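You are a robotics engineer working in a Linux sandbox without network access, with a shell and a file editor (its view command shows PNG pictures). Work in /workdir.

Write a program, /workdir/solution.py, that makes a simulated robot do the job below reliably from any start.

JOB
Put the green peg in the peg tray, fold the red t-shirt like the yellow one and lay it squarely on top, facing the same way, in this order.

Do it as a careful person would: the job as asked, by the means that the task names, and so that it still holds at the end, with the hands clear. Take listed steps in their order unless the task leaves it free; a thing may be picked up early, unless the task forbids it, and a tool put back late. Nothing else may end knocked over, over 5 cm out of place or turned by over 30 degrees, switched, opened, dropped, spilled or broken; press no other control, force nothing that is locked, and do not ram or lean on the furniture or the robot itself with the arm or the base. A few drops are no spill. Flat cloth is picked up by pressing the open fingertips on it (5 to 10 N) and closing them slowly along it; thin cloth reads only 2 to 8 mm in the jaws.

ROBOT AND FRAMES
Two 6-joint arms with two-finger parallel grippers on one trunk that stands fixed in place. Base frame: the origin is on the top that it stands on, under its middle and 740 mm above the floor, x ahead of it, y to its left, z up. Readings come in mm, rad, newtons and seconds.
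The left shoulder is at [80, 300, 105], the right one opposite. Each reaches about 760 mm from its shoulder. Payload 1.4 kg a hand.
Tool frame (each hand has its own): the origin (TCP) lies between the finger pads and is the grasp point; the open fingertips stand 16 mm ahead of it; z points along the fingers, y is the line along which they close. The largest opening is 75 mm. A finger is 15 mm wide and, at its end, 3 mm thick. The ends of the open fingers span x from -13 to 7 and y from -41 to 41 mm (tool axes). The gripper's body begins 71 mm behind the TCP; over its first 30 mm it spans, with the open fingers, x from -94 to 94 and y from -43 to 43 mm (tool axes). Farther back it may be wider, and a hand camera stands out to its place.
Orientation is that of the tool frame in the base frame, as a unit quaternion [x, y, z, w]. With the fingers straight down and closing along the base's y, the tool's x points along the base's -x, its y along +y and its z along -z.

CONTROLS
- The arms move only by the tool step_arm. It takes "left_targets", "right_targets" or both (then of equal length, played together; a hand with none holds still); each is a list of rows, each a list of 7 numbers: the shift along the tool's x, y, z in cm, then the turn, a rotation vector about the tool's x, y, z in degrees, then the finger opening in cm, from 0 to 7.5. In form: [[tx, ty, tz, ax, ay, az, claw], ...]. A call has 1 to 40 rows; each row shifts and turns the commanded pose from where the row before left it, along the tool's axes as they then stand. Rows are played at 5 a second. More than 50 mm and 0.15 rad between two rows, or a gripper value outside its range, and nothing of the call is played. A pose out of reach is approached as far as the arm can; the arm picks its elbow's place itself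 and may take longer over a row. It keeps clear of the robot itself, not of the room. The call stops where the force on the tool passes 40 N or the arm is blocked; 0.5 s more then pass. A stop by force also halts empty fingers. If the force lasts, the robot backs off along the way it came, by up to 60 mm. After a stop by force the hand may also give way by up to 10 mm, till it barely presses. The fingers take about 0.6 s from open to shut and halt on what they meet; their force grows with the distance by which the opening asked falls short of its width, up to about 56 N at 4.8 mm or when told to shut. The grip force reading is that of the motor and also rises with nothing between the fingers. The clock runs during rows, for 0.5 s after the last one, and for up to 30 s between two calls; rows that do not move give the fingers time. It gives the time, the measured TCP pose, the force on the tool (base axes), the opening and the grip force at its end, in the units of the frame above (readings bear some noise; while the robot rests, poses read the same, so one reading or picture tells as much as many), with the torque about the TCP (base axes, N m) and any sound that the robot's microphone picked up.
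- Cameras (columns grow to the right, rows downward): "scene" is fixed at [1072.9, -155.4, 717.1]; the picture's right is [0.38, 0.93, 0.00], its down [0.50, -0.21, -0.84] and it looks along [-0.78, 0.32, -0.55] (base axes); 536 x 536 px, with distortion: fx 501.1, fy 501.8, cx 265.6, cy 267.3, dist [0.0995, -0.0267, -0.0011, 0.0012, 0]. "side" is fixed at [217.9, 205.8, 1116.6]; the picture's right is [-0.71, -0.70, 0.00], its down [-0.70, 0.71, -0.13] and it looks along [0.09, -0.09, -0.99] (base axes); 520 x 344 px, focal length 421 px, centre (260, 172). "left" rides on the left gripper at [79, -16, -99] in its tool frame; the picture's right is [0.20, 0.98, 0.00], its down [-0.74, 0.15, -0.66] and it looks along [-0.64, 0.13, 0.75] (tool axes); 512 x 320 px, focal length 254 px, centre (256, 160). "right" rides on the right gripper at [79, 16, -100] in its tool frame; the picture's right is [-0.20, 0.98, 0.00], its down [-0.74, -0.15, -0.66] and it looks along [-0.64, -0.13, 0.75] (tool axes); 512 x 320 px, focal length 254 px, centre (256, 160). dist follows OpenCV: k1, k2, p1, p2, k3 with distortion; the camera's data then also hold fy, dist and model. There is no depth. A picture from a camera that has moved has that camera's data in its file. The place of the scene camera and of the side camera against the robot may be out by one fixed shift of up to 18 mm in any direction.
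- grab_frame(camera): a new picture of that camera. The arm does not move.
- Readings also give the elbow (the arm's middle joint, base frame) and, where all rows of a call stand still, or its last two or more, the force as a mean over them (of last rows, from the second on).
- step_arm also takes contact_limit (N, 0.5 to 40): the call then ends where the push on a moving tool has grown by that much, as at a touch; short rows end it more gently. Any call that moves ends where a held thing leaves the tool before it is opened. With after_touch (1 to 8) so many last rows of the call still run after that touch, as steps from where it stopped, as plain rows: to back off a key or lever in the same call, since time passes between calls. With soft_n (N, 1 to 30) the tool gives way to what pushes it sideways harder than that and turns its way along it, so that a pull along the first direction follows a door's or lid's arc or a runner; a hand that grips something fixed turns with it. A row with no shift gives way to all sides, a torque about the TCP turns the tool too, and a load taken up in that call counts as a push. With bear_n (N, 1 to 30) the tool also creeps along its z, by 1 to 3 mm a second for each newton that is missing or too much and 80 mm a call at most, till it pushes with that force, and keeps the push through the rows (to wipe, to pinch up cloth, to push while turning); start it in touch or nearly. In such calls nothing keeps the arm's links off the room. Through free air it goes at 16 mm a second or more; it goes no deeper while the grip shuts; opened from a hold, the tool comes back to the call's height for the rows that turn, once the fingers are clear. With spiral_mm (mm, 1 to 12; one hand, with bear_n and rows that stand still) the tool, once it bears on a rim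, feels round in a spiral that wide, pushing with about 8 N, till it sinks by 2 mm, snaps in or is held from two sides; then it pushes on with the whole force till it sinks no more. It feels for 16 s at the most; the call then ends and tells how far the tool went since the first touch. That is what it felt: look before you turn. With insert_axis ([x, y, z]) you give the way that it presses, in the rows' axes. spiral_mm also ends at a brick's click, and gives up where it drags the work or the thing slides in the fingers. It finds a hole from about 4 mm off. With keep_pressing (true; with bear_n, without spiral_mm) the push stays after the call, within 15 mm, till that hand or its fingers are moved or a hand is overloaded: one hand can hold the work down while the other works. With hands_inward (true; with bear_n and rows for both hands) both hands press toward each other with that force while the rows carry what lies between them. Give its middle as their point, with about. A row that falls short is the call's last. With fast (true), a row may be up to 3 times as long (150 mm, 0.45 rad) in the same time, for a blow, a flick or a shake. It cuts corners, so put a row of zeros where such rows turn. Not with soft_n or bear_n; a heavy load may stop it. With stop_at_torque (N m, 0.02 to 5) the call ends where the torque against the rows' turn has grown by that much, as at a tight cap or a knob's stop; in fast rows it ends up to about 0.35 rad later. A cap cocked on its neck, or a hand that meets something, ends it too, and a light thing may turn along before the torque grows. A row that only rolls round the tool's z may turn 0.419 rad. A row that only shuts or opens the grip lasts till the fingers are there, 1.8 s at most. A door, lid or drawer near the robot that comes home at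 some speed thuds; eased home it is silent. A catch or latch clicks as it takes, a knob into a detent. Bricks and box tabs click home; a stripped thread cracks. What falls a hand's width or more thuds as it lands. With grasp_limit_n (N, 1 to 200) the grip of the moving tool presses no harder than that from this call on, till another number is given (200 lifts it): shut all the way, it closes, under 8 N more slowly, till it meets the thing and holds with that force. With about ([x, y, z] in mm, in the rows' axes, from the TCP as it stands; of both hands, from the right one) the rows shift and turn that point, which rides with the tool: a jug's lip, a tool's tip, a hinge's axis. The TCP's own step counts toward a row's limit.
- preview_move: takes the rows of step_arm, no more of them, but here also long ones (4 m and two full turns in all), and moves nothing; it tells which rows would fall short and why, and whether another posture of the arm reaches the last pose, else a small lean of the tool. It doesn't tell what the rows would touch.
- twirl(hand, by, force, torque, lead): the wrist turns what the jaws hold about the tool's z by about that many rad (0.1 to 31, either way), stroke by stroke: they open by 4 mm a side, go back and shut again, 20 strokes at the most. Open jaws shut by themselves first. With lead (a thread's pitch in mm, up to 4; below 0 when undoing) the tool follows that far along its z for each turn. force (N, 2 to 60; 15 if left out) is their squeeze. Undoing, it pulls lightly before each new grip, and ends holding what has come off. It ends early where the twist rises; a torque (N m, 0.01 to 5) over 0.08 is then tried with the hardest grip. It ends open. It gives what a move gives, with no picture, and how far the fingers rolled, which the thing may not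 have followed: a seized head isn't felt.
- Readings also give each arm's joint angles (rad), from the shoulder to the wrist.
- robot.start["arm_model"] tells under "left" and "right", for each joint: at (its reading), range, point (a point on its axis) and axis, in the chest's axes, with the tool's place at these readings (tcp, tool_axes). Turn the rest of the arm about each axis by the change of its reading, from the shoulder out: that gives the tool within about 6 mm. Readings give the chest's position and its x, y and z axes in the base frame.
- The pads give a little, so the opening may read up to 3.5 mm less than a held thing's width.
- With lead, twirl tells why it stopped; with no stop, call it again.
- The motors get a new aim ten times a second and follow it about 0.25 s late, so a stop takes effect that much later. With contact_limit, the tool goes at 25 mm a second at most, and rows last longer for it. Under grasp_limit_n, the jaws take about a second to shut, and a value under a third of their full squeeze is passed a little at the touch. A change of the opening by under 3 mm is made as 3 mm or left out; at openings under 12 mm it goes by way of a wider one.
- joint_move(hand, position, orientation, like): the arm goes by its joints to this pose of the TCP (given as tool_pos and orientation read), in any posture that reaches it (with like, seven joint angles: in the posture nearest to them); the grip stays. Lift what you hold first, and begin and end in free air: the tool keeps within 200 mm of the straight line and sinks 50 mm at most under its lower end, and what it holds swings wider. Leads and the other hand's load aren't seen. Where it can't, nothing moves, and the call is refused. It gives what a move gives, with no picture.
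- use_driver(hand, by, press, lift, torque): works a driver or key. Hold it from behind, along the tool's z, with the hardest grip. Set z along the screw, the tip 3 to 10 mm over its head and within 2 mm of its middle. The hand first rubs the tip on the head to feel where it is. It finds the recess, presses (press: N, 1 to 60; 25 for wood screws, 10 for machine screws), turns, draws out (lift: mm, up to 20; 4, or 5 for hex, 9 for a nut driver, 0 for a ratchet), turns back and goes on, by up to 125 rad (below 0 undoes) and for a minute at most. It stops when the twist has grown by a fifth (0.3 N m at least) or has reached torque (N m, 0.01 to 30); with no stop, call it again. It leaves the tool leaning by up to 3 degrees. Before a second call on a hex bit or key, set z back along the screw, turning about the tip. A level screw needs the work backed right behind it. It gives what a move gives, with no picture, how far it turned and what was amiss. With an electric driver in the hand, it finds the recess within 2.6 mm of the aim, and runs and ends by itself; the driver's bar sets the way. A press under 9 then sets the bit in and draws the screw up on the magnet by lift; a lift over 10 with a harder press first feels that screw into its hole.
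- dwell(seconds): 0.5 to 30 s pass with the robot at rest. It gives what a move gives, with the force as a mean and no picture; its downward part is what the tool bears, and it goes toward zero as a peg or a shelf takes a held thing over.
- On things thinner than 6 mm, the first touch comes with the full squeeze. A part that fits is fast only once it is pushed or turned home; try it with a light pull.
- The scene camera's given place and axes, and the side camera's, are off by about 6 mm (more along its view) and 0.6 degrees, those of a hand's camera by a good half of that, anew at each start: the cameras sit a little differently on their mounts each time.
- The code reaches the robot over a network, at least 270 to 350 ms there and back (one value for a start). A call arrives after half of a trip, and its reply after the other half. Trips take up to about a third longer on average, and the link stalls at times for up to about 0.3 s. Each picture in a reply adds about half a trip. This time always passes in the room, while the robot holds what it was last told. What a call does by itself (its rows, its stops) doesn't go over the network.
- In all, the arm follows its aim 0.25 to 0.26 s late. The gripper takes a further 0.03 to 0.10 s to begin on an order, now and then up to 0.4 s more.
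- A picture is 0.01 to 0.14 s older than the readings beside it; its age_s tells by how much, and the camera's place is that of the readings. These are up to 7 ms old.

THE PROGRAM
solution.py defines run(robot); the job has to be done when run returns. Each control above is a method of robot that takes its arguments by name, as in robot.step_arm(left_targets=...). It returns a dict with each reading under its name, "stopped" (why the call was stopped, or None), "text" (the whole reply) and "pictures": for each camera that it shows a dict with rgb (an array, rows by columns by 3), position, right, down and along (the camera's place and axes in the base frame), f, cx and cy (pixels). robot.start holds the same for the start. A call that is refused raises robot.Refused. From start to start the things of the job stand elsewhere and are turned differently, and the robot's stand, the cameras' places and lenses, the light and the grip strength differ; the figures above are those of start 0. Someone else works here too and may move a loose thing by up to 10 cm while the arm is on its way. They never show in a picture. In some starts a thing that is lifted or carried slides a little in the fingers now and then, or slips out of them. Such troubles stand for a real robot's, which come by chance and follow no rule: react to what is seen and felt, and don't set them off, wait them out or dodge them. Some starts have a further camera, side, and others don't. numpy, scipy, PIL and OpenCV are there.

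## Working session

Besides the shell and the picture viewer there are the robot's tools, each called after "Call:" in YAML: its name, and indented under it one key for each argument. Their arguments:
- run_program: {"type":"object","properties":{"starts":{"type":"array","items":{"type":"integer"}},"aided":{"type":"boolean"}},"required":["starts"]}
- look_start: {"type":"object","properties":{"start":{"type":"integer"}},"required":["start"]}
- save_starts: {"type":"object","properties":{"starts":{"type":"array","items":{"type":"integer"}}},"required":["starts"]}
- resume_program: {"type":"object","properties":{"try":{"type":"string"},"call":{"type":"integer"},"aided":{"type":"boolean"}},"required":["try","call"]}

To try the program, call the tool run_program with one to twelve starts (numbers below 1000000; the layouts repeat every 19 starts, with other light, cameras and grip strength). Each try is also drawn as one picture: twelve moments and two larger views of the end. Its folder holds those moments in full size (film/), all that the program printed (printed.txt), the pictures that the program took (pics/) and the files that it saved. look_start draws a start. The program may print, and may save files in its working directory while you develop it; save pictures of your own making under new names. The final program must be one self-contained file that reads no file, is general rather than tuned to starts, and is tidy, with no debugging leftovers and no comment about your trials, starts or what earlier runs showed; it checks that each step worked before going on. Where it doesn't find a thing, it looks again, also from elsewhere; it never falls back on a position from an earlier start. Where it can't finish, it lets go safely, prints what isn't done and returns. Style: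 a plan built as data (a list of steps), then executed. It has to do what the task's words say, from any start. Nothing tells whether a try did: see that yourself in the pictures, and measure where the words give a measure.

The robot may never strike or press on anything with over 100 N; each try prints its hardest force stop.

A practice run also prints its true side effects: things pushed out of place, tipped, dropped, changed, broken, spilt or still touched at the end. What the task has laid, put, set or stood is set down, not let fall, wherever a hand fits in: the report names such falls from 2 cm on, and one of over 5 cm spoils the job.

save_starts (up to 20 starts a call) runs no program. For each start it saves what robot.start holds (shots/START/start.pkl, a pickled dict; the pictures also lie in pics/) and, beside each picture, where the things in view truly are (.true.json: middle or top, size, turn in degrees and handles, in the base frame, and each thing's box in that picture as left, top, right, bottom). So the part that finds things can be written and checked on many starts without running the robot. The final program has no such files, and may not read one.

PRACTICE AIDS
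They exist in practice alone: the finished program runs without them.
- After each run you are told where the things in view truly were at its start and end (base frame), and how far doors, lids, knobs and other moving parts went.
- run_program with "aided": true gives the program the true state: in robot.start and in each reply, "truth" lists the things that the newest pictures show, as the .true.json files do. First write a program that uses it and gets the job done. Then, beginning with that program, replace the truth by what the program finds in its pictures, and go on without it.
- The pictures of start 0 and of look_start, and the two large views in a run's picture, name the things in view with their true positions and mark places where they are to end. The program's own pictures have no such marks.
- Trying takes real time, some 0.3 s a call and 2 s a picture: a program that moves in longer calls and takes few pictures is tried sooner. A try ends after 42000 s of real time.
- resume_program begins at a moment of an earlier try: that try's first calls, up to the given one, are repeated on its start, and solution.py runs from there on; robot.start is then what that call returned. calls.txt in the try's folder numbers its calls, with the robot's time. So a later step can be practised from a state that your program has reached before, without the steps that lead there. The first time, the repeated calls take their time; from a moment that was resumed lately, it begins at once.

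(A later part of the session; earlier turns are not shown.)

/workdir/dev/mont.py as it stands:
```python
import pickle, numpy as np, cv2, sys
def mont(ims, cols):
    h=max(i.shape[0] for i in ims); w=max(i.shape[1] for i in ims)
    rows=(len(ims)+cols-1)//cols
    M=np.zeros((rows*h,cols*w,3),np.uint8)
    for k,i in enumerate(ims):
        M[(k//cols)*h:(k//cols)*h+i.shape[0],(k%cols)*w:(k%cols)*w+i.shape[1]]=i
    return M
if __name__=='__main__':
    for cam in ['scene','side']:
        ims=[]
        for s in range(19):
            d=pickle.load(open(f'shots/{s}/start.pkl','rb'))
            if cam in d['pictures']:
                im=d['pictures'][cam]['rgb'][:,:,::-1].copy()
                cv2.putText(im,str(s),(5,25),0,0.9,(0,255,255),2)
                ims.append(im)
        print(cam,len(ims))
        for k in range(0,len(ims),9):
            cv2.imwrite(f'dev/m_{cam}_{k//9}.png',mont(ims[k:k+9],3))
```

```bash
cd /workdir; for s in 271 125 95 129 250 251 252 254 255 256 136 137; do echo == $s; grep "TRIAL in\|SETB" runs/031_start$s/log.txt | cut -c1-170 | sed 's/TRIAL in force//'; done; tail -12 runs/031_start255/log.txt | cut -c1-330; tail -8 runs/031_start250/log.txt | cut -c1-330
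```

```text
== 271
 14 rel0 7 [(26, -1), (30, 1), (40, 1), (48, 1), (36, 1), (7, -1)] short -17 angle 6
 21 rel0 -7 [(0, 0), (15, 1), (44, 0), (41, 0), (25, 0), (33, 2)] short -2 angle -5
 14 rel0 2 [(0, 0), (40, 1), (38, 1), (37, 0), (45, -1), (11, -1)] short -10 angle -24
 21 rel0 1 [(0, 0), (1, 1), (57, 1), (47, -1), (43, 0), (22, 1)] short -7 angle -32
 14 rel0 0 [(0, 0), (42, -1), (38, 1), (38, -1), (47, 2), (12, 0)] short -12 angle -36
 21 rel0 2 [(1, 1), (19, 0), (44, 0), (43, 0), (39, 0), (19, 2)] short 0 angle -38
== 125
SETBACK stopped in row 4 (left hand): the arm was blocked (hand on something outside); the commanded pose is now the measured one
SETBACK stopped in row 28 (left hand): the arm was blocked (hand on something outside); the commanded pose is now the measured one
SETBACK stopped in row 3 (left hand): the arm was blocked (hand on something outside); the commanded pose is now the measured one
SETBACK stopped in row 28 (left hand): the arm was blocked (hand on something outside); the commanded pose is now the measured one
SETBACK stopped in row 4 (left hand): the arm was blocked (hand on something outside); the commanded pose is now the measured one
SETBACK stopped in row 26 (left hand): the arm was blocked (hand on something outside); the commanded pose is now the measured one
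SETBACK stopped in row 3 (left hand): the arm was blocked (hand on something outside); the commanded pose is now the measured one
SETBACK stopped in row 26 (left hand): the arm was blocked (hand on something outside); the commanded pose is now the measured one
SETBACK stopped in row 3 (left hand): the arm was blocked (hand on something outside); the commanded pose is now the measured one
SETBACK stopped in row 25 (left hand): the arm was blocked (hand on something outside); the commanded pose is now the measured one
SETBACK stopped in row 21 (left hand): the arm was blocked (hand on something outside); the commanded pose is now the measured one
SETBACK stopped in row 26 (left hand): the arm was blocked (hand on something outside); the commanded pose is now the measured one
SETBACK stopped in row 3 (left hand): the arm was blocked (hand on something outside); the commanded pose is now the measured one
SETBACK stopped in row 27 (left hand): the arm was blocked (hand on something outside); the commanded pose is now the measured one
SETBACK stopped in row 3 (left hand): the arm was blocked (hand on something outside); the commanded pose is now the measured one
SETBACK stopped in row 26 (left hand): the arm was blocked (hand on something outside); the commanded pose is now the measured one
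SETBACK stopped in row 3 (left hand): the arm was blocked (hand on something outside); the commanded pose is now the measured one
SETBACK stopped in row 26 (left hand): the arm was blocked (hand on something outside); the commanded pose is now the measured one
== 95
 14 rel0 2 [(1, 1), (32, 0), (39, -1), (36, 0), (32, 1), (25, 1)] short -18 angle 2
 21 rel0 -2 [(1, 1), (15, 0), (34, -1), (35, 0), (34, 0), (21, 1)] short 7 angle -5
 14 rel0 -2 [(1, 1), (30, 11), (35, 1), (30, 0), (47, 0), (12, -1)] short -7 angle -13
 21 rel0 -3 [(1, 1), (15, 1), (32, 0), (31, 0), (34, 1), (36, -1)] short 0 angle -20
 14 rel0 -7 [(0, 0), (29, 0), (35, -1), (30, 0), (50, -1), (15, 1)] short -14 angle -8
 21 rel0 -8 [(0, 0), (12, -1), (34, -1), (27, 0), (35, -1), (34, 3)] short 1 angle -10
== 129
 14 rel0 6 [(0, 0), (34, 2), (25, 1), (40, 1), (31, 0), (23, 1)] short -12 angle 1
 21 rel0 2 [(0, 0), (1, 0), (35, 1), (53, 1), (41, 2), (23, -1)] short -4 angle -13
 14 rel0 2 [(0, 0), (22, 2), (35, 1), (54, 2), (36, 2), (12, -1)] short -7 angle -14
 21 rel0 2 [(0, 0), (1, 1), (36, 1), (49, 1), (42, 1), (26, -2)] short -4 angle -20
 14 rel0 0 [(0, 0), (21, 1), (31, 0), (54, 1), (33, 1), (10, -1)] short 0 angle -19
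== 250
 14 rel0 0 [(-1, -1), (28, 1), (39, -2), (37, -1), (36, 0), (52, 0), (38, 0), (14, -1)] short 0 angle 6
SETBACK stopped in row 24 (left hand): the arm was blocked (hand on something outside); the commanded pose is now the measured one
SETBACK stopped in row 3 (left hand): the arm was blocked (hand on something outside); the commanded pose is now the measured one
SETBACK stopped in row 3 (left hand): the arm was blocked (hand on something outside); the commanded pose is now the measured one
SETBACK stopped in row 3 (left hand): the arm was blocked (hand on something outside); the commanded pose is now the measured one
SETBACK stopped in row 25 (left hand): the arm was blocked (hand on something outside); the commanded pose is now the measured one
SETBACK stopped in row 4 (left hand): the arm was blocked (hand on something outside); the commanded pose is now the measured one
SETBACK stopped in row 3 (left hand): the arm was blocked (hand on something outside); the commanded pose is now the measured one
 14 rel0 -14 [(0, 0), (29, 0), (31, 1), (34, 1), (60, -2), (46, 0), (13, 0)] short -17 angle 26
SETBACK stopped in row 3 (left hand): the force on the tool passed its limit at 40 N (the readings are from after the stop); the commanded pose is now the measured one
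 21 rel0 4 [(0, 0), (26, -1), (23, 0)] short -4 angle 13
SETBACK stopped in row 3 (left hand): the force on the tool passed its limit at 40 N (the readings are from after the stop); the commanded pose is now the measured one
== 251
 14 rel0 2 [(1, 1), (31, 1), (36, 1), (34, 0), (52, 1), (32, 0), (14, 1)] short -9 angle -1
 21 rel0 -4 [(1, 1), (15, 1), (30, 1), (32, 1), (53, 1), (33, 1), (25, 0)] short 0 angle 1
 14 rel0 -12 [(7, 0), (29, 1), (36, 0), (39, -1), (54, 1), (34, 0), (10, 0)] short -4 angle -5
 21 rel0 -8 [(1, 0), (16, 1), (36, 1), (35, 1), (53, 1), (36, -1), (23, 1)] short 2 angle -3
 14 rel0 -7 [(0, 0), (32, 1), (41, 0), (40, 1), (57, 0), (37, 1), (10, 0)] short -4 angle -3
== 252
 14 rel0 7 [(0, 0), (56, 1), (40, 0), (40, 2), (44, 1), (11, 1)] short -20 angle 4
 21 rel0 -1 [(0, 0), (10, 1), (45, 2), (42, 2), (41, 0), (22, 1)] short -8 angle -7
 14 rel0 5 [(0, 0), (37, 1), (38, 1), (47, -1), (37, 1), (4, 0)] short -3 angle -25
 21 rel0 3 [(0, 0), (22, 1), (43, 0), (50, 1), (33, 0), (14, -1)] short 0 angle -25
 14 rel0 3 [(0, 0), (41, 0), (37, -1), (38, 1), (46, 1), (10, 0)] short -8 angle -38
 21 rel0 3 [(0, 0), (1, 1), (54, 0), (49, 0), (45, 0), (16, 1)] short 0 angle -40
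== 254
SETBACK stopped in row 3 (left hand): the arm was blocked (hand on something outside); the commanded pose is now the measured one
SETBACK stopped in row 30 (left hand): the arm was blocked (hand on something outside); the commanded pose is now the measured one
SETBACK stopped in row 22 (left hand): the arm was blocked (hand on something outside); the commanded pose is now the measured one
SETBACK stopped in row 28 (left hand): the arm was blocked (hand on something outside); the commanded pose is now the measured one
SETBACK stopped in row 22 (left hand): the arm was blocked (hand on something outside); the commanded pose is now the measured one
SETBACK stopped in row 28 (left hand): the arm was blocked (hand on something outside); the commanded pose is now the measured one
SETBACK stopped in row 23 (left hand): the arm was blocked (hand on something outside); the commanded pose is now the measured one
SETBACK stopped in row 28 (left hand): the arm was blocked (hand on something outside); the commanded pose is now the measured one
SETBACK stopped in row 22 (left hand): the arm was blocked (hand on something outside); the commanded pose is now the measured one
SETBACK stopped in row 28 (left hand): the arm was blocked (hand on something outside); the commanded pose is now the measured one
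SETBACK stopped in row 3 (left hand): the arm was blocked (hand on something outside); the commanded pose is now the measured one
SETBACK stopped in row 27 (left hand): the arm was blocked (hand on something outside); the commanded pose is now the measured one
SETBACK stopped in row 3 (left hand): the arm was blocked (hand on something outside); the commanded pose is now the measured one
SETBACK stopped in row 27 (left hand): the arm was blocked (hand on something outside); the commanded pose is now the measured one
SETBACK stopped in row 3 (left hand): the arm was blocked (hand on something outside); the commanded pose is now the measured one
SETBACK stopped in row 28 (left hand): the arm was blocked (hand on something outside); the commanded pose is now the measured one
SETBACK stopped in row 3 (left hand): the arm was blocked (hand on something outside); the commanded pose is now the measured one
SETBACK stopped in row 29 (left hand): the arm was blocked (hand on something outside); the commanded pose is now the measured one
== 255
SETBACK stopped in row 23 (left hand): the arm was blocked (hand on something outside); the commanded pose is now the measured one
SETBACK stopped in row 28 (left hand): the arm was blocked (hand on something outside); the commanded pose is now the measured one
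SETBACK stopped in row 22 (left hand): the arm was blocked (hand on something outside); the commanded pose is now the measured one
SETBACK stopped in row 28 (left hand): the arm was blocked (hand on something outside); the commanded pose is now the measured one
SETBACK stopped in row 3 (left hand): the arm was blocked (hand on something outside); the commanded pose is now the measured one
SETBACK stopped in row 27 (left hand): the arm was blocked (hand on something outside); the commanded pose is now the measured one
SETBACK stopped in row 3 (left hand): the arm was blocked (hand on something outside); the commanded pose is now the measured one
SETBACK stopped in row 26 (left hand): the arm was blocked (hand on something outside); the commanded pose is now the measured one
SETBACK stopped in row 22 (left hand): the arm was blocked (hand on something outside); the commanded pose is now the measured one
== 256
SETBACK stopped in row 23 (left hand): the arm was blocked (hand on something outside); the commanded pose is now the measured one
SETBACK stopped in row 28 (left hand): the arm was blocked (hand on something outside); the commanded pose is now the measured one
 14 rel0 2 [(1, 1), (42, 2), (39, 1), (35, 1), (14, -1)] short 0 angle 3
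SETBACK stopped in row 31 (left hand): the arm was blocked (hand on something outside); the commanded pose is now the measured one
SETBACK stopped in row 3 (left hand): the arm was blocked (hand on something outside); the commanded pose is now the measured one
SETBACK stopped in row 31 (left hand): the arm was blocked (hand on something outside); the commanded pose is now the measured one
SETBACK stopped in row 3 (left hand): the arm was blocked (hand on something outside); the commanded pose is now the measured one
SETBACK stopped in row 30 (left hand): the arm was blocked (hand on something outside); the commanded pose is now the measured one
SETBACK stopped in row 3 (left hand): the arm was blocked (hand on something outside); the commanded pose is now the measured one
SETBACK stopped in row 29 (left hand): the arm was blocked (hand on something outside); the commanded pose is now the measured one
SETBACK stopped in row 3 (left hand): the arm was blocked (hand on something outside); the commanded pose is now the measured one
SETBACK stopped in row 28 (left hand): the arm was blocked (hand on something outside); the commanded pose is now the measured one
SETBACK stopped in row 2 (left hand): the arm was blocked (hand on something outside); the commanded pose is now the measured one
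SETBACK stopped in row 26 (left hand): the arm was blocked (hand on something outside); the commanded pose is now the measured one
SETBACK stopped in row 22 (left hand): the arm was blocked (hand on something outside); the commanded pose is now the measured one
SETBACK stopped in row 29 (left hand): the arm was blocked (hand on something outside); the commanded pose is now the measured one
SETBACK stopped in row 3 (left hand): the arm was blocked (hand on something outside); the commanded pose is now the measured one
SETBACK stopped in row 30 (left hand): the arm was blocked (hand on something outside); the commanded pose is now the measured one
== 136
SETBACK stopped in row 22 (left hand): the arm was blocked (hand on something outside); the commanded pose is now the measured one
SETBACK stopped in row 26 (left hand): the arm was blocked (hand on something outside); the commanded pose is now the measured one
SETBACK stopped in row 3 (left hand): the arm was blocked (hand on something outside); the commanded pose is now the measured one
SETBACK stopped in row 25 (left hand): the arm was blocked (hand on something outside); the commanded pose is now the measured one
 14 rel0 2 [(0, 0), (28, 1), (37, 1), (40, 1), (64, 1), (39, 1), (11, -1)] short -1 angle 10
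SETBACK stopped in row 26 (left hand): the arm was blocked (hand on something outside); the commanded pose is now the measured one
 14 rel0 0 [(1, 1), (31, -1), (35, -1), (33, -1), (39, 0), (52, 0), (38, 0), (6, 1)] short -4 angle 15
SETBACK stopped in row 25 (left hand): the arm was blocked (hand on something outside); the commanded pose is now the measured one
 14 rel0 4 [(1, 1), (34, 1), (28, -1), (36, 1), (37, -1), (52, 1), (37, 2), (8, 0)] short -4 angle 8
SETBACK stopped in row 26 (left hand): the arm was blocked (hand on something outside); the commanded pose is now the measured one
SETBACK stopped in row 3 (left hand): the arm was blocked (hand on something outside); the commanded pose is now the measured one
SETBACK stopped in row 3 (left hand): the arm was blocked (hand on something outside); the commanded pose is now the measured one
 14 rel0 -5 [(-1, -1), (31, -1), (32, -1), (40, -1), (55, 0), (39, 0), (10, 1)] short -3 angle 7
SETBACK stopped in row 26 (left hand): the arm was blocked (hand on something outside); the commanded pose is now the measured one
== 137
 14 rel0 2 [(1, 1), (24, 1), (39, 0), (37, 1), (51, 1), (32, 1), (18, 1)] short -10 angle -2
 21 rel0 -4 [(1, 1), (16, 1), (32, 1), (33, 2), (53, 1), (32, 1), (25, 1)] short 0 angle -1
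 14 rel0 -9 [(1, 1), (37, 0), (41, 1), (34, -1), (56, 0), (36, 0), (12, 1)] short -5 angle -4
SETBACK stopped in row 3 (left hand): the arm was blocked (hand on something outside); the commanded pose is now the measured one
 14 rel0 -9 [(1, 1), (32, 1), (36, 1), (34, -1), (55, 1), (32, 1), (10, 0)] short -2 angle -2
[107.9s real 436] put_peg rows 6  ['stops so far: 8']
     left at [ 700.  -212.7   99.6] err [ -6.   -2.8 -15.4] jerr [-0.4  2.  -1.3  1.7 -0.7 -0. ] tilt 37 open 40.4 F [-0.8 -0.2 -1.4]
     right at [-140.9 -468.8  170.1] err [ -2.9  20.2 -16.9] jerr [ 0.   4.1 -0.1  5.8 -0.2  0.2] tilt 10 open 40.0 F [ 2.8 -2.   1.7]
   STANCE put_peg left [ 708.1 -202.9   42. ] tilt 32 off 0 slant 0.0
[110.4s real 443] put_peg rows 5  ['stops so far: 8']
     left at [ 716.5 -190.    90.1] err [ 8.5 12.9  3.1] jerr [ 0.8 -0.4 -0.1  0.4  2.2  0.6] tilt 36 open 0.0 F [-10.   -1.9  -2.6]
[116.2s real 469] put_peg rows 22 stopped in row 22 (left hand): the arm was blocked (hand on something outside); the commanded pose is now the measured one ['stops so far: 9', 'stopped in row 22 (left hand): the arm was blocked (hand on something outside); the commanded pose is now the measured one']
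     left at [ 716.8 -201.    42.7] err [ 56.3 -37.7  82.8] jerr [ 0.5 -5.5 -3.5 -9.7  0.6 -0.6] tilt 34 open 0.0 F [-1.6  0.7  3.3]
SETBACK stopped in row 22 (left hand): the arm was blocked (hand on something outside); the commanded pose is now the measured one
[117.7s real 477] put_peg rows 6  ['right hand out of reach, approached as far as the arm can: row 3 (row 3: joint 4 at its end (1 is at the shoulder); short by 5.0 mm and 0.017 rad)', 'stops so far: 9']
     left at [ 716.8 -204.6   45.8] err [ -0.   -3.6 -69.2] jerr [-0.2  6.4  1.6 -2.6 -0.4 -0. ] tilt 35 open 40.4 F [7.1 0.3 4.1]
     right at [-144.4 -440.3  172.7] err [-3.6 29.   2.7] jerr [ 0.  -0.  -0.3  6.7 -0.1  0.1] tilt 4 open 40.0 F [-2.   0.3 -3.8]
[206.9s real 2079] put_peg rows 2  ['stops so far: 8, the hardest at 40 N']
     left at [ 370.6 -206.8   -0.6] err [-7.2  0.8 -0.4] jerr [-0.6  0.  -0.3  0.8 -1.  -0.4] tilt 11 open 71.8 F [-3.3 -0.8  7.3]
[208.6s real 2119] put_peg rows 3 stopped in row 3 (left hand): the force on the tool passed its limit at 40 N (the readings are from after the stop); the commanded pose is now the mea ['stops so far: 9, the hardest at 40 N', 'stopped in row 3 (left hand): the force on the tool passed its limit at 40 N (the readings are from aft
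     left at [ 394.9 -208.7    0.2] err [-23.6  -5.6   0.4] jerr [-3.  -0.4  0.1  0.5 -1.3 -1.8] tilt 11 open 71.8 F [ 0.   0.2 -0.8]
SETBACK stopped in row 3 (left hand): the force on the tool passed its limit at 40 N (the readings are from after the stop); the commanded pose is now the measured one
[210.1s real 2144] put_peg rows 7  ['right hand out of reach, approached as far as the arm can: row 3 (row 3: joint 4 at its end (1 is at the shoulder); short by 5.0 mm and 0.035 rad)', 'stops so far: 9, the hardest at 40 N']
     left at [ 393.9 -205.4    3.1] err [  -1.     3.2 -111.9] jerr [ -0.1   4.   19.9 -22.8  -0.   -0.1] tilt 11 open 40.0 F [-1.2  2.  -2.8]
     right at [-136.7 -452.3  179.9] err [ 2.5 10.6 -2.8] jerr [ 0.1  2.8 -1.5  4.1  0.6  1.9] tilt 10 open 39.4 F [ 1.5 -0.6  2.1]
```

```bash
cd /workdir; sed -n 1,200p runs/031_start255/log.txt | grep -v "truth\|STANCE" | sed -n 10,42p | cut -c1-175; echo; for s in 250 253 254 255 256 258; do grep -A8 "== fetch_pile" runs/026_start$s/log.txt | sed -n '5,8p' | cut -c1-150; done
```

```text
   blind side -1.08
   blind scene -1.041
   box ('brown', 'blue', 'green') Box(centre=array([654.,  68.,  30.]), angle=np.float64(-0.29859095825859416), size=(151.7217559814453, 88.79068756103516))
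   pile [ 800. -162.   39.] 93 true [([792, -158, 31], 91.0), ([789, -160, 10], 88.0)]
[19.6s real 53] put_peg rows 18  
     left at [ 748.6 -168.3   94. ] err [-1.4 -0.9  7. ] jerr [-0.6 -0.6 -0.4  0.5  1.3  0.6] tilt 39 open 0.0 F [-11.2  -2.4  -3.3]
[25.6s real 78] put_peg rows 23 stopped in row 23 (left hand): the arm was blocked (hand on something outside); the commanded pose is now the measured one ['stops so far: 1', 
     left at [ 756.3 -167.    42.3] err [ 60.4 -37.5  88.2] jerr [ -0.   -5.6  -3.7 -10.3   0.9  -0.5] tilt 36 open 0.0 F [-1.7 -0.3  3.9]
SETBACK stopped in row 23 (left hand): the arm was blocked (hand on something outside); the commanded pose is now the measured one
[27.7s real 89] put_peg rows 6  ['stops so far: 1']
     left at [ 753.7 -167.5  105.2] err [-2.5 -0.5 -9.8] jerr [ 0.   0.9 -0.   0.5 -0.6 -0.4] tilt 41 open 39.8 F [ 1.3 -0.8 -2.1]
     right at [-130.7 -535.5  249. ] err [-0.1  1.3 -0.6] jerr [-0.  -0.1  0.   0.3  0.1  0. ] tilt 46 open 40.0 F [ 1.1 -1.1  3. ]
[30.3s real 98] put_peg rows 5  ['stops so far: 1']
     left at [ 750.1 -161.6   90.7] err [ 4.3 10.   3.7] jerr [ 0.3 -0.3 -0.4  0.9  2.3  0.6] tilt 38 open 0.0 F [-9.5 -1.1 -3.1]
[37.2s real 133] put_peg rows 28 stopped in row 28 (left hand): the arm was blocked (hand on something outside); the commanded pose is now the measured one ['stops so far: 2',
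     left at [ 756.1 -165.5   41.6] err [ 94.9 -53.9 121.1] jerr [  0.3  -8.5  -5.3 -14.9   1.6  -0.1] tilt 36 open 0.0 F [-2.7 -0.3  5. ]
SETBACK stopped in row 28 (left hand): the arm was blocked (hand on something outside); the commanded pose is now the measured one
[39.3s real 144] put_peg rows 6  ['stops so far: 2']
     left at [ 753.5 -164.   100.6] err [ -2.6   1.5 -14.4] jerr [ 0.2  1.9 -1.5  1.9 -0.9  0.1] tilt 40 open 40.4 F [ 0.8  0.2 -1.8]
     right at [-131.5 -533.   248.6] err [-1.   2.7 -1.8] jerr [-0.1  0.3 -0.5  1.2  0.  -0.1] tilt 46 open 40.0 F [ 1.1 -0.3  2.1]
[41.9s real 152] put_peg rows 5  ['stops so far: 2']
     left at [ 740.6 -173.4   88.3] err [1.8 4.6 1.3] jerr [-0.2 -0.1 -0.2  0.5  2.2 -0.5] tilt 38 open 0.0 F [-8.4 -1.4 -1.9]
[47.8s real 176] put_peg rows 22 stopped in row 22 (left hand): the arm was blocked (hand on something outside); the commanded pose is now the measured one ['stops so far: 3',
     left at [ 748.  -176.    42.8] err [ 61.7 -36.5  87.1] jerr [ -0.   -5.5  -3.7 -10.4   1.7   0.2] tilt 36 open 0.0 F [-2.3 -1.   4.8]
SETBACK stopped in row 22 (left hand): the arm was blocked (hand on something outside); the commanded pose is now the measured one
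[49.8s real 186] put_peg rows 6  ['stops so far: 3']
     left at [ 746.7 -175.2  103.8] err [ -1.3   0.8 -11.2] jerr [ 0.2  1.6 -1.2  1.3 -0.8  0.1] tilt 40 open 40.0 F [ 0.  -0.8 -2.7]
     right at [-132.4 -528.2  240.9] err [-1.3  5.1 -7.7] jerr [-0.1  1.3 -0.8  2.6 -0.1  0.1] tilt 43 open 40.0 F [ 0.8 -0.5  0.5]
[52.4s real 194] put_peg rows 5  ['stops so far: 3']
     left at [ 732.7 -179.9   88.5] err [1.4 4.8 1.5] jerr [-0.2 -0.6  0.7 -0.1  2.2 -0.4] tilt 38 open 0.0 F [-8.3  0.6 -1.6]
[59.3s real 222] put_peg rows 28 stopped in row 28 (left hand): the arm was blocked (hand on something outside); the commanded pose is now the measured one ['stops so far: 4',
     left at [ 742.4 -181.2   42.3] err [ 92.  -57.8 119.2] jerr [  0.2  -8.5  -5.  -15.2   1.7   0.3] tilt 35 open 0.0 F [-3.3 -0.4  4.6]
SETBACK stopped in row 28 (left hand): the arm was blocked (hand on something outside); the commanded pose is now the measured one

     left at [ 712.3 -185.    91.9] err [-5.7  0.3  4.9] jerr [-0.5 -1.5  1.6 -0.   0.6 -0. ] tilt 36 open 0.0 F [-11.   -1.8  -4.7]
[141.3s real 2028] fetch_pile rows 20  
     left at [ 716.1 -180.7   34.4] err [ 44.9 -33.6  73.3] jerr [-0.1 -5.5 -2.5 -7.8 -0.   0.3] tilt 31 open 0.0 F [ 4.3  0.6 17.2]
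[147.2s real 2051] fetch_pile rows 25  
     left at [ 716.9 -174.9   88. ] err [-3.1 -0.8  1. ] jerr [-0.3 -0.3  0.1  0.5  0.2  0.4] tilt 35 open 0.0 F [-10.5  -2.5  -3.3]
[146.6s real 2015] fetch_pile rows 19  
     left at [ 716.1 -168.5   33.6] err [ 42.1 -30.7  70.2] jerr [-0.1 -5.4 -2.6 -6.9 -0.1  0.3] tilt 29 open 0.0 F [-3.3 -1.  13.6]
[152.4s real 2036] fetch_pile rows 25  
     left at [ 708.1 -238.1   94.4] err [-1.9 -1.   7.4] jerr [-0.6 -0.7 -0.3  0.5  1.3  0.5] tilt 42 open 0.0 F [-9.6 -1.1 -3. ]
[147.4s real 2184] fetch_pile rows 20  
     left at [ 703.5 -229.7   31.8] err [ 44.1 -40.2  83.3] jerr [-0.3 -5.8 -2.9 -8.1 -0.   0.5] tilt 35 open 0.0 F [ 2.6 -0.3 16.3]
[153.2s real 2215] fetch_pile rows 25  
     left at [ 751.9 -166.3   91. ] err [-0.1  0.2  4. ] jerr [-0.4 -0.3 -0.4  0.5  1.1  0.9] tilt 40 open 0.0 F [-11.7  -3.   -2.7]
[143.2s real 2077] fetch_pile rows 20  
     left at [ 748.5 -160.4   36.1] err [ 50.1 -32.6  82.6] jerr [-0.1 -5.4 -4.  -7.3  0.1  0.5] tilt 34 open 0.0 F [ 1.5 -0.3 17.9]
[149.5s real 2100] fetch_pile rows 27  
     left at [ 683.6 -210.    91.8] err [-0.4  1.6  4.8] jerr [-0.4 -1.   0.8 -0.2  1.6  0.3] tilt 35 open 0.0 F [-9.8 -0.2 -3.1]
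[144.3s real 2118] fetch_pile rows 21  
     left at [ 687.1 -206.1   37.6] err [ 44.5 -33.6  72.3] jerr [ 0.  -5.2 -3.3 -7.1  0.8  0.2] tilt 29 open 0.0 F [ 4.1  0.3 17.7]
[149.9s real 2139] fetch_pile rows 24  
     left at [ 726.3 -166.7   89.5] err [-1.7  1.8  2.5] jerr [-0.1 -1.   1.2 -0.3  0.4  0.8] tilt 36 open 0.0 F [-8.  -1.2 -2.9]
[145.9s real 2079] fetch_pile rows 20  
     left at [ 727.  -163.5   35.2] err [ 46.5 -31.2  73.3] jerr [-0.  -4.8 -4.1 -6.6  0.   0.4] tilt 30 open 0.0 F [ 4.   1.4 17.6]
[151.9s real 2102] fetch_pile rows 26  
```

```bash
cd /workdir; grep -h -A1 "was blocked (hand on something outside); the commanded pose is now the measured one \[" runs/031_*/log.txt | grep -v "^--" | paste - - | sed 's/.*put_peg rows \([0-9]*\) stopped in row \([0-9]*\).*left at/\1 \2/' | cut -c1-140 | awk 'NR%3==1' | head -40; grep -l "blocked" runs/02[0-6]_*/log.txt
```

```text
4 4 [ 744.5 -171.    40.9] err [ 84.8 -32.9  70.1] jerr [  2.1  -4.1  -2.7 -15.8   0.9   0.1] tilt 34 open 0.0 F [-3.3 -0.9  3.7]
28 28 [ 725.7 -186.3   40. ] err [ 84.  -57.3 111.9] jerr [  0.   -8.2  -5.1 -13.6   1.5   0.1] tilt 33 open 0.0 F [-3.1 -0.3  4.8]
3 3 [ 722.  -191.    40.9] err [ 84.2 -37.7  65.6] jerr [  1.7  -3.9  -2.4 -16.3   2.3   0.7] tilt 33 open 0.0 F [-2.6 -1.   3.8]
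25 25 [ 696.8 -212.2   39.8] err [ 74.5 -64.5 107.4] jerr [  0.   -8.4  -4.1 -13.9  -0.2   0.2] tilt 32 open 0.0 F [-2.   0.2  5.2]
3 3 [ 696.5 -197.7   40. ] err [ 67.3 -37.8  63.4] jerr [  1.   -4.7  -1.8 -13.5   1.8   0.1] tilt 30 open 0.0 F [-3.9 -0.4  2.9]
26 26 [ 697.7 -217.5   39.3] err [ 74.7 -67.1 109.9] jerr [ -0.1  -8.5  -4.1 -14.2  -0.2  -0.2] tilt 33 open 0.0 F [-3.2  0.3  4.6]
22 22 [ 729.7 -177.8   39.3] err [ 54.9 -36.8  77.7] jerr [ 0.  -5.4 -2.9 -9.9  0.6 -0.2] tilt 33 open 0.0 F [-1.5 -0.1  3.3]
25 25 [ 701.2 -187.3   37.5] err [ 70.7 -50.  104.4] jerr [  0.1  -8.1  -5.1 -10.2   1.4  -0.2] tilt 29 open 0.0 F [ 0.8 -0.2  4.1]
26 26 [ 717.7 -167.1   37.3] err [ 75.1 -49.3 101. ] jerr [ -0.   -7.5  -5.6 -10.9   1.4  -0.6] tilt 29 open 0.0 F [ 1.8 -0.2  5.8]
26 26 [ 714.5 -170.4   38. ] err [ 75.8 -47.9 101.3] jerr [  0.2  -8.   -4.7 -11.5   1.5   0.3] tilt 29 open 0.0 F [1.1 1.4 4.6]
3 3 [ 716.9 -184.8   39.9] err [ 79.7 -30.8  64.6] jerr [  2.   -3.3  -4.3 -12.9   1.8   1.1] tilt 31 open 0.0 F [-0.9  0.2  3.2]
25 25 [ 695.1 -203.3   38.5] err [ 74.9 -55.3 104.1] jerr [  0.   -7.3  -6.3 -10.9   1.9  -0.1] tilt 30 open 0.0 F [1.5 0.2 4.9]
3 3 [ 712.6 -223.3   38.2] err [ 75.9 -36.8  76.5] jerr [  1.2  -4.8  -2.4 -14.2   3.4   1.1] tilt 36 open 0.0 F [0.4 0.4 3.8]
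28 28 [ 703.4 -242.3   36.8] err [ 84.5 -72.7 121.5] jerr [ -0.1  -7.8  -6.4 -14.6   1.5  -0.3] tilt 36 open 0.0 F [3.7 0.8 5.5]
23 23 [ 690.5 -257.9   38.9] err [ 57.6 -47.1  87.2] jerr [  0.1  -5.2  -3.8 -11.    2.1   0.1] tilt 37 open 0.0 F [0.4 1.  3.1]
28 28 [ 674.4 -272.5   38.1] err [ 81.3 -76.7 123.2] jerr [ -0.   -8.2  -5.8 -15.    2.3  -0.1] tilt 37 open 0.0 F [2.5 0.6 3.8]
3 3 [ 657.1 -285.1   39. ] err [ 58.3 -68.7  73.8] jerr [ -0.1  -3.3  -4.3 -15.1  -0.5  -0.3] tilt 36 open 0.0 F [0.7 0.6 4. ]
28 28 [ 648.2 -301.7   38.4] err [ 70.6 -86.5 130. ] jerr [  0.1  -8.4  -6.6 -14.   -0.5  -0.2] tilt 37 open 0.0 F [1.6 0.4 4.1]
23 23 [ 756.3 -167.    42.3] err [ 60.4 -37.5  88.2] jerr [ -0.   -5.6  -3.7 -10.3   0.9  -0.5] tilt 36 open 0.0 F [-1.7 -0.3  3.9]
28 28 [ 742.4 -181.2   42.3] err [ 92.  -57.8 119.2] jerr [  0.2  -8.5  -5.  -15.2   1.7   0.3] tilt 35 open 0.0 F [-3.3 -0.4  4.6]
3 3 [ 715.9 -203.6   42.4] err [ 78.2 -46.   68.7] jerr [  0.9  -3.7  -3.5 -15.6   1.9   0.4] tilt 34 open 0.0 F [-2.4 -0.7  3.1]
23 23 [ 701.8 -229.3   46.4] err [ 54.  -44.6  89.5] jerr [  0.   -6.3  -2.8 -10.7   0.7  -0.6] tilt 35 open 0.0 F [-5.4 -0.4  1.7]
3 3 [ 704.7 -237.5   46.6] err [ 80.6 -42.   82.9] jerr [  1.9  -4.4  -4.1 -14.3   1.6   1.1] tilt 37 open 0.0 F [-4.5  0.1  0.6]
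30 30 [ 687.9 -251.3   47.5] err [ 86.3 -70.8 125. ] jerr [  0.4  -9.1  -4.7 -15.9   2.1   0.2] tilt 36 open 0.0 F [-9.7  0.  -1.9]
3 3 [ 664.3 -257.8   46.6] err [ 70.4 -49.8  75.2] jerr [  1.1  -4.4  -3.6 -14.    2.1   0.7] tilt 34 open 0.0 F [-6.8 -0.2  1.1]
26 26 [ 638.5 -275.5   43.5] err [ 62.3 -72.2 120.4] jerr [  0.2  -9.9  -3.7 -12.8  -0.6   0.1] tilt 33 open 0.0 F [-5.8  0.7 -1.1]
3 3 [ 667.6 -268.4   47.1] err [ 71.3 -57.5  78.2] jerr [  1.3  -5.   -2.1 -16.7   0.1   0.7] tilt 36 open 0.0 F [-7.9  0.2  1.1]
runs/024_start233/log.txt
```

```bash
cd /workdir; for d in runs/026_*; do echo -n "${d#runs/026_} "; awk '/== fold_in_half/{f=1} /== fetch_pile/{f=0} f' $d/log.txt | grep -A3 "fold_in_half rows" | grep " at \[" | tail -6 | head -2 | cut -c1-40 | tr -d '\n'; awk '/== fold_in_half/{f=1} /== fetch_pile/{f=0} f' $d/log.txt | grep "lie " | head -1; done; grep -B3 -A4 blocked runs/024_start233/log.txt | cut -c1-200 | head -30
```

```text
start247      left at [  94.5 -113.4   23.5] err      right at [ 103.4 -363.8   21.2] err   lie 427 -27 [ 436.5 -294.9    0. ]
start248      left at [ 103.8 -111.9   22.5] err      right at [ 107.9 -382.7   20.2] err   lie 433 -8 [ 452.8 -277.4    0. ]
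start250      left at [109.5 -88.7  22.8] err [0.     right at [ 110.  -363.4   16.6] err   lie 431 -12 [ 474.8 -236.1    0. ]
start251      left at [103.4 -86.7  18.2] err [ 3     right at [ 120.8 -343.4   23. ] err   lie 427 -16 [ 460.4 -267.4    0. ]
start252      left at [101.2 -91.8  19.4] err [-0     right at [ 106.6 -367.    21.7] err   lie 436 -17 [ 442.7 -262.7    0. ]
start253      left at [106.9 -92.1  18.3] err [ 0     right at [ 113.1 -370.1   17.4] err   lie 426 -16 [ 472.5 -259.     0. ]
start254      left at [ 101.5 -102.    23.7] err      right at [ 100.3 -361.7   18.3] err   lie 423 -8 [ 487.2 -290.2    0. ]
start255      left at [107.7 -87.7  18.9] err [ 3     right at [ 104.7 -335.1   20.5] err   lie 404 -8 [ 477.2 -251.6    0. ]
start256      left at [ 109.8 -111.8   24. ] err      right at [ 108.9 -381.9   17.4] err   lie 428 -11 [ 463.  -265.2    0. ]
start258      left at [118.9 -87.4  27.1] err [2.     right at [ 109.2 -341.9   15.8] err   lie 404 -15 [ 452.4 -254.8    0. ]
start263      left at [ 110.2 -103.4   22.1] err      right at [  97.6 -359.4   22. ] err   lie 426 -9 [ 481.  -278.8    0. ]
start271      left at [106.9 -93.4  23. ] err [-1     right at [ 101.4 -362.4   21.7] err   lie 425 -13 [ 445.3 -243.2    0. ]
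[57.1s real 906] open_heap rows 40  
     right at [ 94.4 -85.4  16.5] err [17.3  0.2  6.5] jerr [-0.2 -1.2 -0.3 -2.2 -2.7 -0.9] tilt 4 open 4.1 F [ 1.7 -3.2  2.3]
     left at [348.6 -20.4  11.8] err [-4.7 -2.   1.8] jerr [-0.5 -0.2 -0.5  0.8 -1.   0.7] tilt 1 open 4.1 F [ 0.2 -3.1 -0.1]
[58.4s real 950] open_heap rows 7 stopped in row 3 (right hand): the arm was blocked (arm near the robot's body); the commanded pose is now the measured one ['stops so far: 1', "stopped in row 3 (righ
     right at [ 78.  -83.2  15.5] err [  0.9   2.4 -94.5] jerr [ -4.7   8.4  11.1 -16.    7.3   5.9] tilt 8 open 49.8 F [-0.2 -0.5  1.2]
     left at [356.8 -20.3  12.6] err [  3.5  -2.  -97.4] jerr [  0.2   4.2  19.6 -24.4   0.7   0.4] tilt 1 open 50.5 F [-0.3 -0.7 -0.1]
[60.8s real 1003] open_heap rows 7  ['stops so far: 1']
     left at [356.5 -18.5 115.9] err [-0.2  1.9  0.9] jerr [ 0.1 -0.8  0.4 -0.  -0.   0.1] tilt 1 open 39.6 F [-0.6  0.2 -2.7]
```

```bash
cd /workdir; grep -n "DEEPEST" dev/src_0*/*.py | head; cat dev/ed.py; cat src/mk.sh; sed -n 1,200p dev/fake2.py
```

```text
dev/src_017/2_arms.py:9:CLEAR_HEIGHT, DEEPEST, HOLDING, FIRM = 115.0, 46.0, 0.7, 1.8
dev/src_017/2_arms.py:29:        aims[hand] = joints - min(force, DEEPEST / (levers ** 2 / STIFFNESS).sum()) * levers / STIFFNESS
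dev/src_019/2_arms.py:9:CLEAR_HEIGHT, DEEPEST, HOLDING, FIRM = 115.0, 46.0, 0.7, 1.8
dev/src_019/2_arms.py:29:        aims[hand] = joints - min(force, DEEPEST / (levers ** 2 / STIFFNESS).sum()) * levers / STIFFNESS
dev/src_020/2_arms.py:9:CLEAR_HEIGHT, DEEPEST, HOLDING, FIRM = 115.0, 46.0, 0.7, 1.8
dev/src_020/2_arms.py:29:        aims[hand] = joints - min(force, DEEPEST / (levers ** 2 / STIFFNESS).sum()) * levers / STIFFNESS
dev/src_021/2_arms.py:9:CLEAR_HEIGHT, DEEPEST, HOLDING = 115.0, 46.0, 0.7
dev/src_021/2_arms.py:33:        aims[hand] = joints - min(force, DEEPEST / (levers ** 2 / STIFFNESS).sum()) * levers / STIFFNESS
dev/src_022/2_arms.py:9:CLEAR_HEIGHT, DEEPEST, HOLDING = 115.0, 46.0, 0.7
dev/src_022/2_arms.py:33:        aims[hand] = joints - min(force, DEEPEST / (levers ** 2 / STIFFNESS).sum()) * levers / STIFFNESS
def sub(f,a,b,n=1):
    f='/workdir/src/'+f if '/' not in f else f
    s=open(f).read(); assert a in s,(f,a); open(f,'w').write(s.replace(a,b) if n==0 else s.replace(a,b,n))
def block(f,start,end,new):
    """replace from start up to (not including) end"""
    f='/workdir/src/'+f if '/' not in f else f
    s=open(f).read(); i=s.index(start); j=s.index(end,i+1) if end else len(s); open(f,'w').write(s[:i]+new+s[j:])
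#!/bin/sh
cd /workdir; cat src/[0-9]_*.py "$@" > solution.py
"""dry run: kinematic stand-in with drawn maps. python3 dev/fake2.py [-v] starts"""
import sys,pickle,json,glob,os,numpy as np,importlib.util,time,math,cv2
from scipy.spatial.transform import Rotation as Rot
sys.path.insert(0,'/workdir/dev')
from col import truth
def loadsol():
    spec=importlib.util.spec_from_file_location('sol','/workdir/solution.py'); S=importlib.util.module_from_spec(spec); spec.loader.exec_module(S); return S
HALF=[(0,15),(60,-5),(148,35),(243,115),(190,198),(148,178),(148,413)]
def shirt(stage,job,f):
    if stage=='heap': return None
    e=job.edge
    def st(pts,o,deg):
        up=S.toward(math.radians(deg)); return [S.at(*o)-t*up+s*S.left_of(up) for s,t in pts]
    other=[(-s,t) for s,t in HALF[::-1]]
    d=f.d; b=f.b; deg=-15 if e>-350 else -8
    hb=S.at(b-15,e+335)+413*S.toward(math.radians(deg))-148*S.left_of(S.toward(math.radians(deg)))
    B=st([(225,140),(190,198),(148,178),(148,413)]+other[:-1],hb[:2]+S.at(0,min(305,-45-e)-312)[:2],deg)
    if stage=='open_heap': return [(65+d,-100),(370+d,-28),(372+d,-80),(345+d,-92),(470+d,-280),(300+d,-420),(150+d,-420),(80+d,-280),(0+d,-280)]
    if stage=='spread': return B
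    if stage=='fold_in_half': return st([(0,15),(60,-5),(148,35),(190,20),(200,120),(148,178),(148,214),(-148,214),(-148,178),(-200,120),(-190,20),(-148,35),(-60,-5)],(300,job.middle[1]),0)
    return f.pile+S.corners_of((180,219))@S.turned(0.05)[:,:2].T
THICK=dict(left=3 if '-thin' in sys.argv else 5,right=3 if '-thin2' in sys.argv else 5)
class Fake:
    class Refused(Exception): pass
    def __init__(s,n):
        s.start=pickle.load(open(f'/workdir/shots/{n}/start.pkl','rb')); s.T=truth(n)
        s.start['truth']=list(s.T.values()); s.r=dict(s.start); s.r['text']=''; s.warn={}
    def say(s,*a):
        key=(S.DBG['tag'],a[0],a[1])
        if key not in s.warn: s.warn[key]=1; S.log('WARN',S.DBG['tag'],*a)
    def step_arm(s,**k):
        r=dict(s.r); P={}
        for h in S.HANDS:
            if h+'_targets' in k:
                p=np.array(r[h+'_tool_pos']);R=Rot.from_quat(r[h+'_orientation']).as_matrix(); rows=k[h+'_targets']; assert 0<len(rows)<=40; P[h]=[]
                for row in rows:
                    m=3 if k.get('fast') else 1
                    assert np.linalg.norm(row[:3])<=5*m and np.radians(np.linalg.norm(row[3:6]))<=0.15*m and 0<=row[6]<=7.5,row
                    p=p+R@np.array(row[:3])*10; R=R@Rot.from_rotvec(np.radians(row[3:6])).as_matrix()
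                    A=S.TO_TABLE@R; tip=S.TO_TABLE@p+A@S.TIP; q=S.joints_for(h,tip,A); P[h].append(q); t,_,b=S.chain(h,q); b=b[0]
                    if min((q-S.LOW).min(),(S.HIGH-q).min())<0.012 or S.length(t[0]-tip)>1: s.say('LIMIT',h,tip,np.degrees(q))
                    c=(np.linalg.norm(np.cross(b,S.POLE),axis=1)-S.RADII).min()
                    if c<52: s.say('POLE',h,tip,round(c))
                    if S.length((tip-S.FOOT[h])[:2])<195 and tip[2]<200: s.say('OWN',h,tip)
                r[h+'_tool_pos']=p.tolist(); r[h+'_orientation']=Rot.from_matrix(R).as_quat().tolist(); r[h+'_opening']=max(16 if S.DBG['tag']=='put_peg' else THICK[h],row[6]*10)
        for h in S.HANDS:
            if h not in P:
                A=S.TO_TABLE@Rot.from_quat(r[h+'_orientation']).as_matrix(); P[h]=[S.joints_for(h,S.TO_TABLE@r[h+'_tool_pos']+A@S.TIP,A)]*len(rows)
        a,b=(S.chain(h,np.array(P[h]))[2] for h in S.HANDS); G=np.linalg.norm(a[:,:,None]-b[:,None],axis=3)-S.RADII[:,None]-S.RADII; c=G.min(); i=np.unravel_index(G.argmin(),G.shape)
        if c<24: s.say('CLOSE',S.DBG['n'],round(c),'row,ballL,ballR',[int(x) for x in i],'of',len(rows),[S.chain(h,P[h][i[0]])[0][0] for h in S.HANDS])
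        r['clock']+=0.85+0.2*len(rows); s.r=r; return r
    def grab_frame(s,camera): return s.start
    def dwell(s,seconds): return s.r
def patch(f):
    def draw(pts):
        m=np.full(S.GRID_SHAPE,-1,np.float32); cv2.fillPoly(m,[S.cell_of(np.array([S.at(*p[:2]) for p in pts]))],1); return m
    def rect(n):
        t=f.T[n]; return S.TO_TABLE@t['centre']+S.corners_of(t['size'][:2])@S.turned(math.radians(t['yaw']-45))[:,:2].T
    f.stage='heap'
    def mp(job,colours,height,views=None):
        c=colours[0]
        if c=='red':
            pts=shirt(f.stage,job,f)
            if pts is None:
                t=f.T['red t-shirt']; oc=np.array(t['own_corners']); A=S.unit((S.TO_TABLE@(oc[3]-oc[2]))*S.FLAT)
                pts=[S.TO_TABLE@t['centre']+a*A+b*S.left_of(A) for a,b in [(-154,35),(-90,-60),(-20,-110),(50,-50),(117,0),(112,30),(0,90),(-100,75)]]
        elif c=='yellow' and hasattr(f,'pile'): pts=f.pile+S.corners_of((176,216))@S.turned(0.05)[:,:2].T
        elif c=='green' and hasattr(f,'peg'): pts=f.peg
        else: pts=rect({'green':'green peg','brown':'peg tray','yellow':'folded yellow t-shirt'}[c])
        return np.where(S.GRID[...,1]<job.edge,np.float32(-1),draw(pts))
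    S.Bench.map=mp
    def drawn(job,r,goal,*a): f.pile=goal*S.FLAT
    def pushed(job,r): f.pile=job.home.centre*S.FLAT
    def released(job,r,*a):
        f.stage=S.DBG['tag']
        if f.stage=='open_heap': f.d=np.clip(job.room()-280,200,230)-215; f.b=np.clip(job.room()-420,100,130)
    def pegged(job,r): f.peg=job.tray.centre+S.corners_of((100,16))@S.turned(job.tray.angle)[:,:2].T
    S.wrap(S.Job,'draw_pile',drawn); S.wrap(S.Job,'push_pile',pushed); S.wrap(S.Bench,'release',released); S.wrap(S.Job,'take_peg',pegged)
    S.Bench.blindness=lambda job,c: c=='scene'
    vm=S.View.map
    S.View.map=lambda v,c,h: draw(f.pile[:2]+S.corners_of((186,226))) if c==['yellow','blue'] else vm(v,c,h)
    S.View.collar=lambda v,near,up,reach:(near,0.5)
    S.View.front_edge=lambda v: -332. if (S.TO_TABLE@f.T['folded yellow t-shirt']['centre'])[1]>-190 else -382.
if __name__=='__main__':
    os.makedirs('/tmp/fk',exist_ok=True); os.chdir('/tmp/fk')
    for n in [int(a) for a in sys.argv[1:] if a.isdigit()]:
        for x in glob.glob('*'): os.remove(x)
        S=loadsol(); t=time.time(); f=Fake(n); patch(f); S.run(f); print('start',n,'cpu',round(time.time()-t,1),'clock',round(f.r['clock'],1))
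        print(''.join(l[:200].rstrip()+'\n' for l in open('log.txt') if '-v' in sys.argv or not l.startswith(('     ','   truth','   box','   again','   miss','   pinch','[','==','VAR'))),end='')
```

```bash
cd /workdir
grep -h "SETBACK" runs/01[68]_*/log.txt runs/02[0-6]_*/log.txt | cut -c1-130 | sort | uniq -c | sort -rn | head -20; grep -l "left the tool" runs/01[68]_*/log.txt runs/02[0-6]_*/log.txt | wc -l;  grep -h "left the tool" runs/02[0-6]_*/log.txt | cut -c1-120 | sed 's/\[[0-9.]*s real [0-9]*\]//' | head -20; ls runs/026_start247 runs/026_start247/film runs/026_start247/pics | head -70; cat dev/fin.py dev/rep.py
```

```text
     55    SETBACK act the t-shirt lies neither halved on the table nor squarely on the pile
     50    SETBACK act the pile is not where it was
     25    SETBACK done the pile is not in view
      9    SETBACK act a pose was out of reach
      5    SETBACK done the red t-shirt is not in view
      5    SETBACK act the edge of the yellow thing is not where it was
      3    SETBACK act the fingers caught too little cloth
      1    SETBACK stopped in row 17 (left hand): the arm was blocked (hand on something outside); the commanded pose is now the measured 
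      1    SETBACK act the peg is not between the fingers
      1    SETBACK act stopped in row 4 (right hand): the held thing left the tool; the commanded pose is now the measured one
      1    SETBACK act stopped in row 11 (right hand): the held thing left the tool; the commanded pose is now the measured one
      1    SETBACK act nothing green of the right size is in view
1
 lay_on_pile rows 9 stopped in row 4 (right hand): the held thing left the tool; the commanded pose is
   SETBACK act stopped in row 4 (right hand): the held thing left the tool; the commanded pose is now the measured one
 lay_on_pile rows 11 stopped in row 11 (right hand): the held thing left the tool; the commanded pose 
   SETBACK act stopped in row 11 (right hand): the held thing left the tool; the commanded pose is now the measured one
runs/026_start247:
calls.txt
film
film.png
log.txt
pics
printed.txt
snaps.txt
solution.py
states.pkl

runs/026_start247/film:
00_0s.png
01_15s.png
02_39s.png
03_58s.png
04_82s.png
05_100s.png
06_114s.png
07_136s.png
08_164s.png
09_201s.png
10_233s.png
11_254s.png

runs/026_start247/pics:
000_left.json
000_left.png
000_right.json
000_right.png
000_scene.json
000_scene.png
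000_side.json
000_side.png
003_left.json
003_left.png
004_right.json
004_right.png
007_side.json
007_side.png
008_scene.json
008_scene.png
009_side.json
009_side.png
012_left.json
012_left.png
015_left.json
015_left.png
020_left.json
020_left.png
028_side.json
028_side.png
031_right.json
031_right.png
032_left.json
032_left.png
044_side.json
044_side.png
047_right.json
047_right.png
048_left.json
048_left.png
061_side.json
061_side.png
064_left.json
064_left.png
065_right.json
065_right.png
076_side.json
076_side.png
"""python3 dev/fin.py RUN: packet against the pile, after laying and at the end"""
import sys; sys.path.insert(0,'/workdir/dev')
from rep import *
run=sys.argv[1]; only=sys.argv[2:]; ims=[]
for d in sorted(glob.glob(f'/workdir/runs/{run}_start*'),key=lambda d:int(d.split('start')[1])):
    s=d.split('start')[1]
    if only and s not in only: continue
    st=states(run,s); side=[x for x in st if x['cam']=='side' and x['tag']!='slab']
    names=[x['tag'] for x in side]
    if 'lay_on_pile' not in names: continue
    lay=[x for x in side if x['tag']=='lay_on_pile'][-1]; end=side[-1]; sc=[x for x in st if x['cam']=='scene' and x['tag']=='lay_on_pile']
    line=f'{s:>4}'
    for x in (lay,end):
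        T=x['truth']; r=T['red t-shirt']; c=S.TO_TABLE@r['centre']; cs=np.array([S.TO_TABLE@p for p in r['corners']])
        Vv,Uu=np.meshgrid(np.arange(c[1]+160,c[1]-160,-1.),np.arange(c[0]-150,c[0]+150,1.),indexing='ij'); v=view(x)
        im=cv2.remap(v.picture['rgb'][:,:,::-1].copy(),v.pixels(np.dstack([Uu,Vv,0*Uu+55])),None,cv2.INTER_CUBIC); im=np.uint8(np.clip(im*(170/max(1,np.percentile(im,80))),0,255))
        px=lambda p:(int(p[0]-c[0]+150),int(c[1]+160-p[1]))
        if x is lay:
            cl=c
            y=T['folded yellow t-shirt']; yc=S.TO_TABLE@y['centre']; a=math.radians(y['yaw']+45); up=S.toward(a); rt=-S.left_of(up)
            cv2.polylines(im,[np.array([px(p) for p in cs])],True,(0,255,0),1)
            cv2.polylines(im,[np.array([px(yc+p[0]*up+p[1]*rt) for p in S.corners_of((216,176))])],True,(0,255,255),1)
            q=[((p-yc)@rt,(p-yc)@up) for p in cs]; q.sort(key=lambda p:math.atan2(p[1],p[0])); n=S.TO_TABLE@r['neck']-yc
            line+=' LL LR UR UL '+' '.join('(%+4.0f %+4.0f)'%p for p in q)+' neck (%+4.0f %+4.0f z%2.0f) mid (%+3.0f %+3.0f) top %d yaw %d'%(n@rt,n@up,r['neck'][2],(c-yc)@rt,(c-yc)@up,r['top_z'],y['yaw']+45)
        cv2.putText(im,s,(5,15),0,0.5,(0,255,255),1); ims.append(im)
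    if sc:
        x=sc[-1]; v=view(x); p=v.pixels(cl[None])[0]; im=cv2.getRectSubPix(v.picture['rgb'][:,:,::-1].copy(),(225,240),tuple(map(float,p))); im=cv2.resize(im,(300,320),interpolation=cv2.INTER_CUBIC)
        ims.append(np.uint8(np.clip(im*(170/np.percentile(im,80)),0,255)))
    else: ims.append(ims[-1]*0)
    print(line)
cv2.imwrite('/workdir/dev/o.png',mont(ims,6))
"""rebuild the Views of a run: states(run,start) -> [(tag,cam,n,reading,picture,shift,whites,edge,truth)]"""
import sys,pickle,glob,numpy as np,cv2,math
sys.path.insert(0,'/workdir/dev')
from vt import S,R,paint
from show import snaps,load
from mont import mont
def states(run,s):
    d=f'/workdir/runs/{run}_start{s}'; out=[]; f=open(d+'/states.pkl','rb')
    for tag,got,truth in snaps(d):
        try: rec=pickle.load(f); t,cam,n,reading,shift,whites,edge=rec[:7]
        except EOFError: break
        out.append(dict(tag=t,cam=cam,n=n,reading=reading,pic=load(got[cam]),shift=shift,whites=whites,edge=edge,truth=truth,file=got[cam],offsets=rec[7] if len(rec)>7 else None))
    return out
def view(x,own=False):
    a=S.Arms(R(x['reading']))
    if x.get('offsets'): a.offsets=x['offsets']
    return S.View(x['cam'],x['pic'],a,x['whites'][x['cam']],x['shift'])
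```

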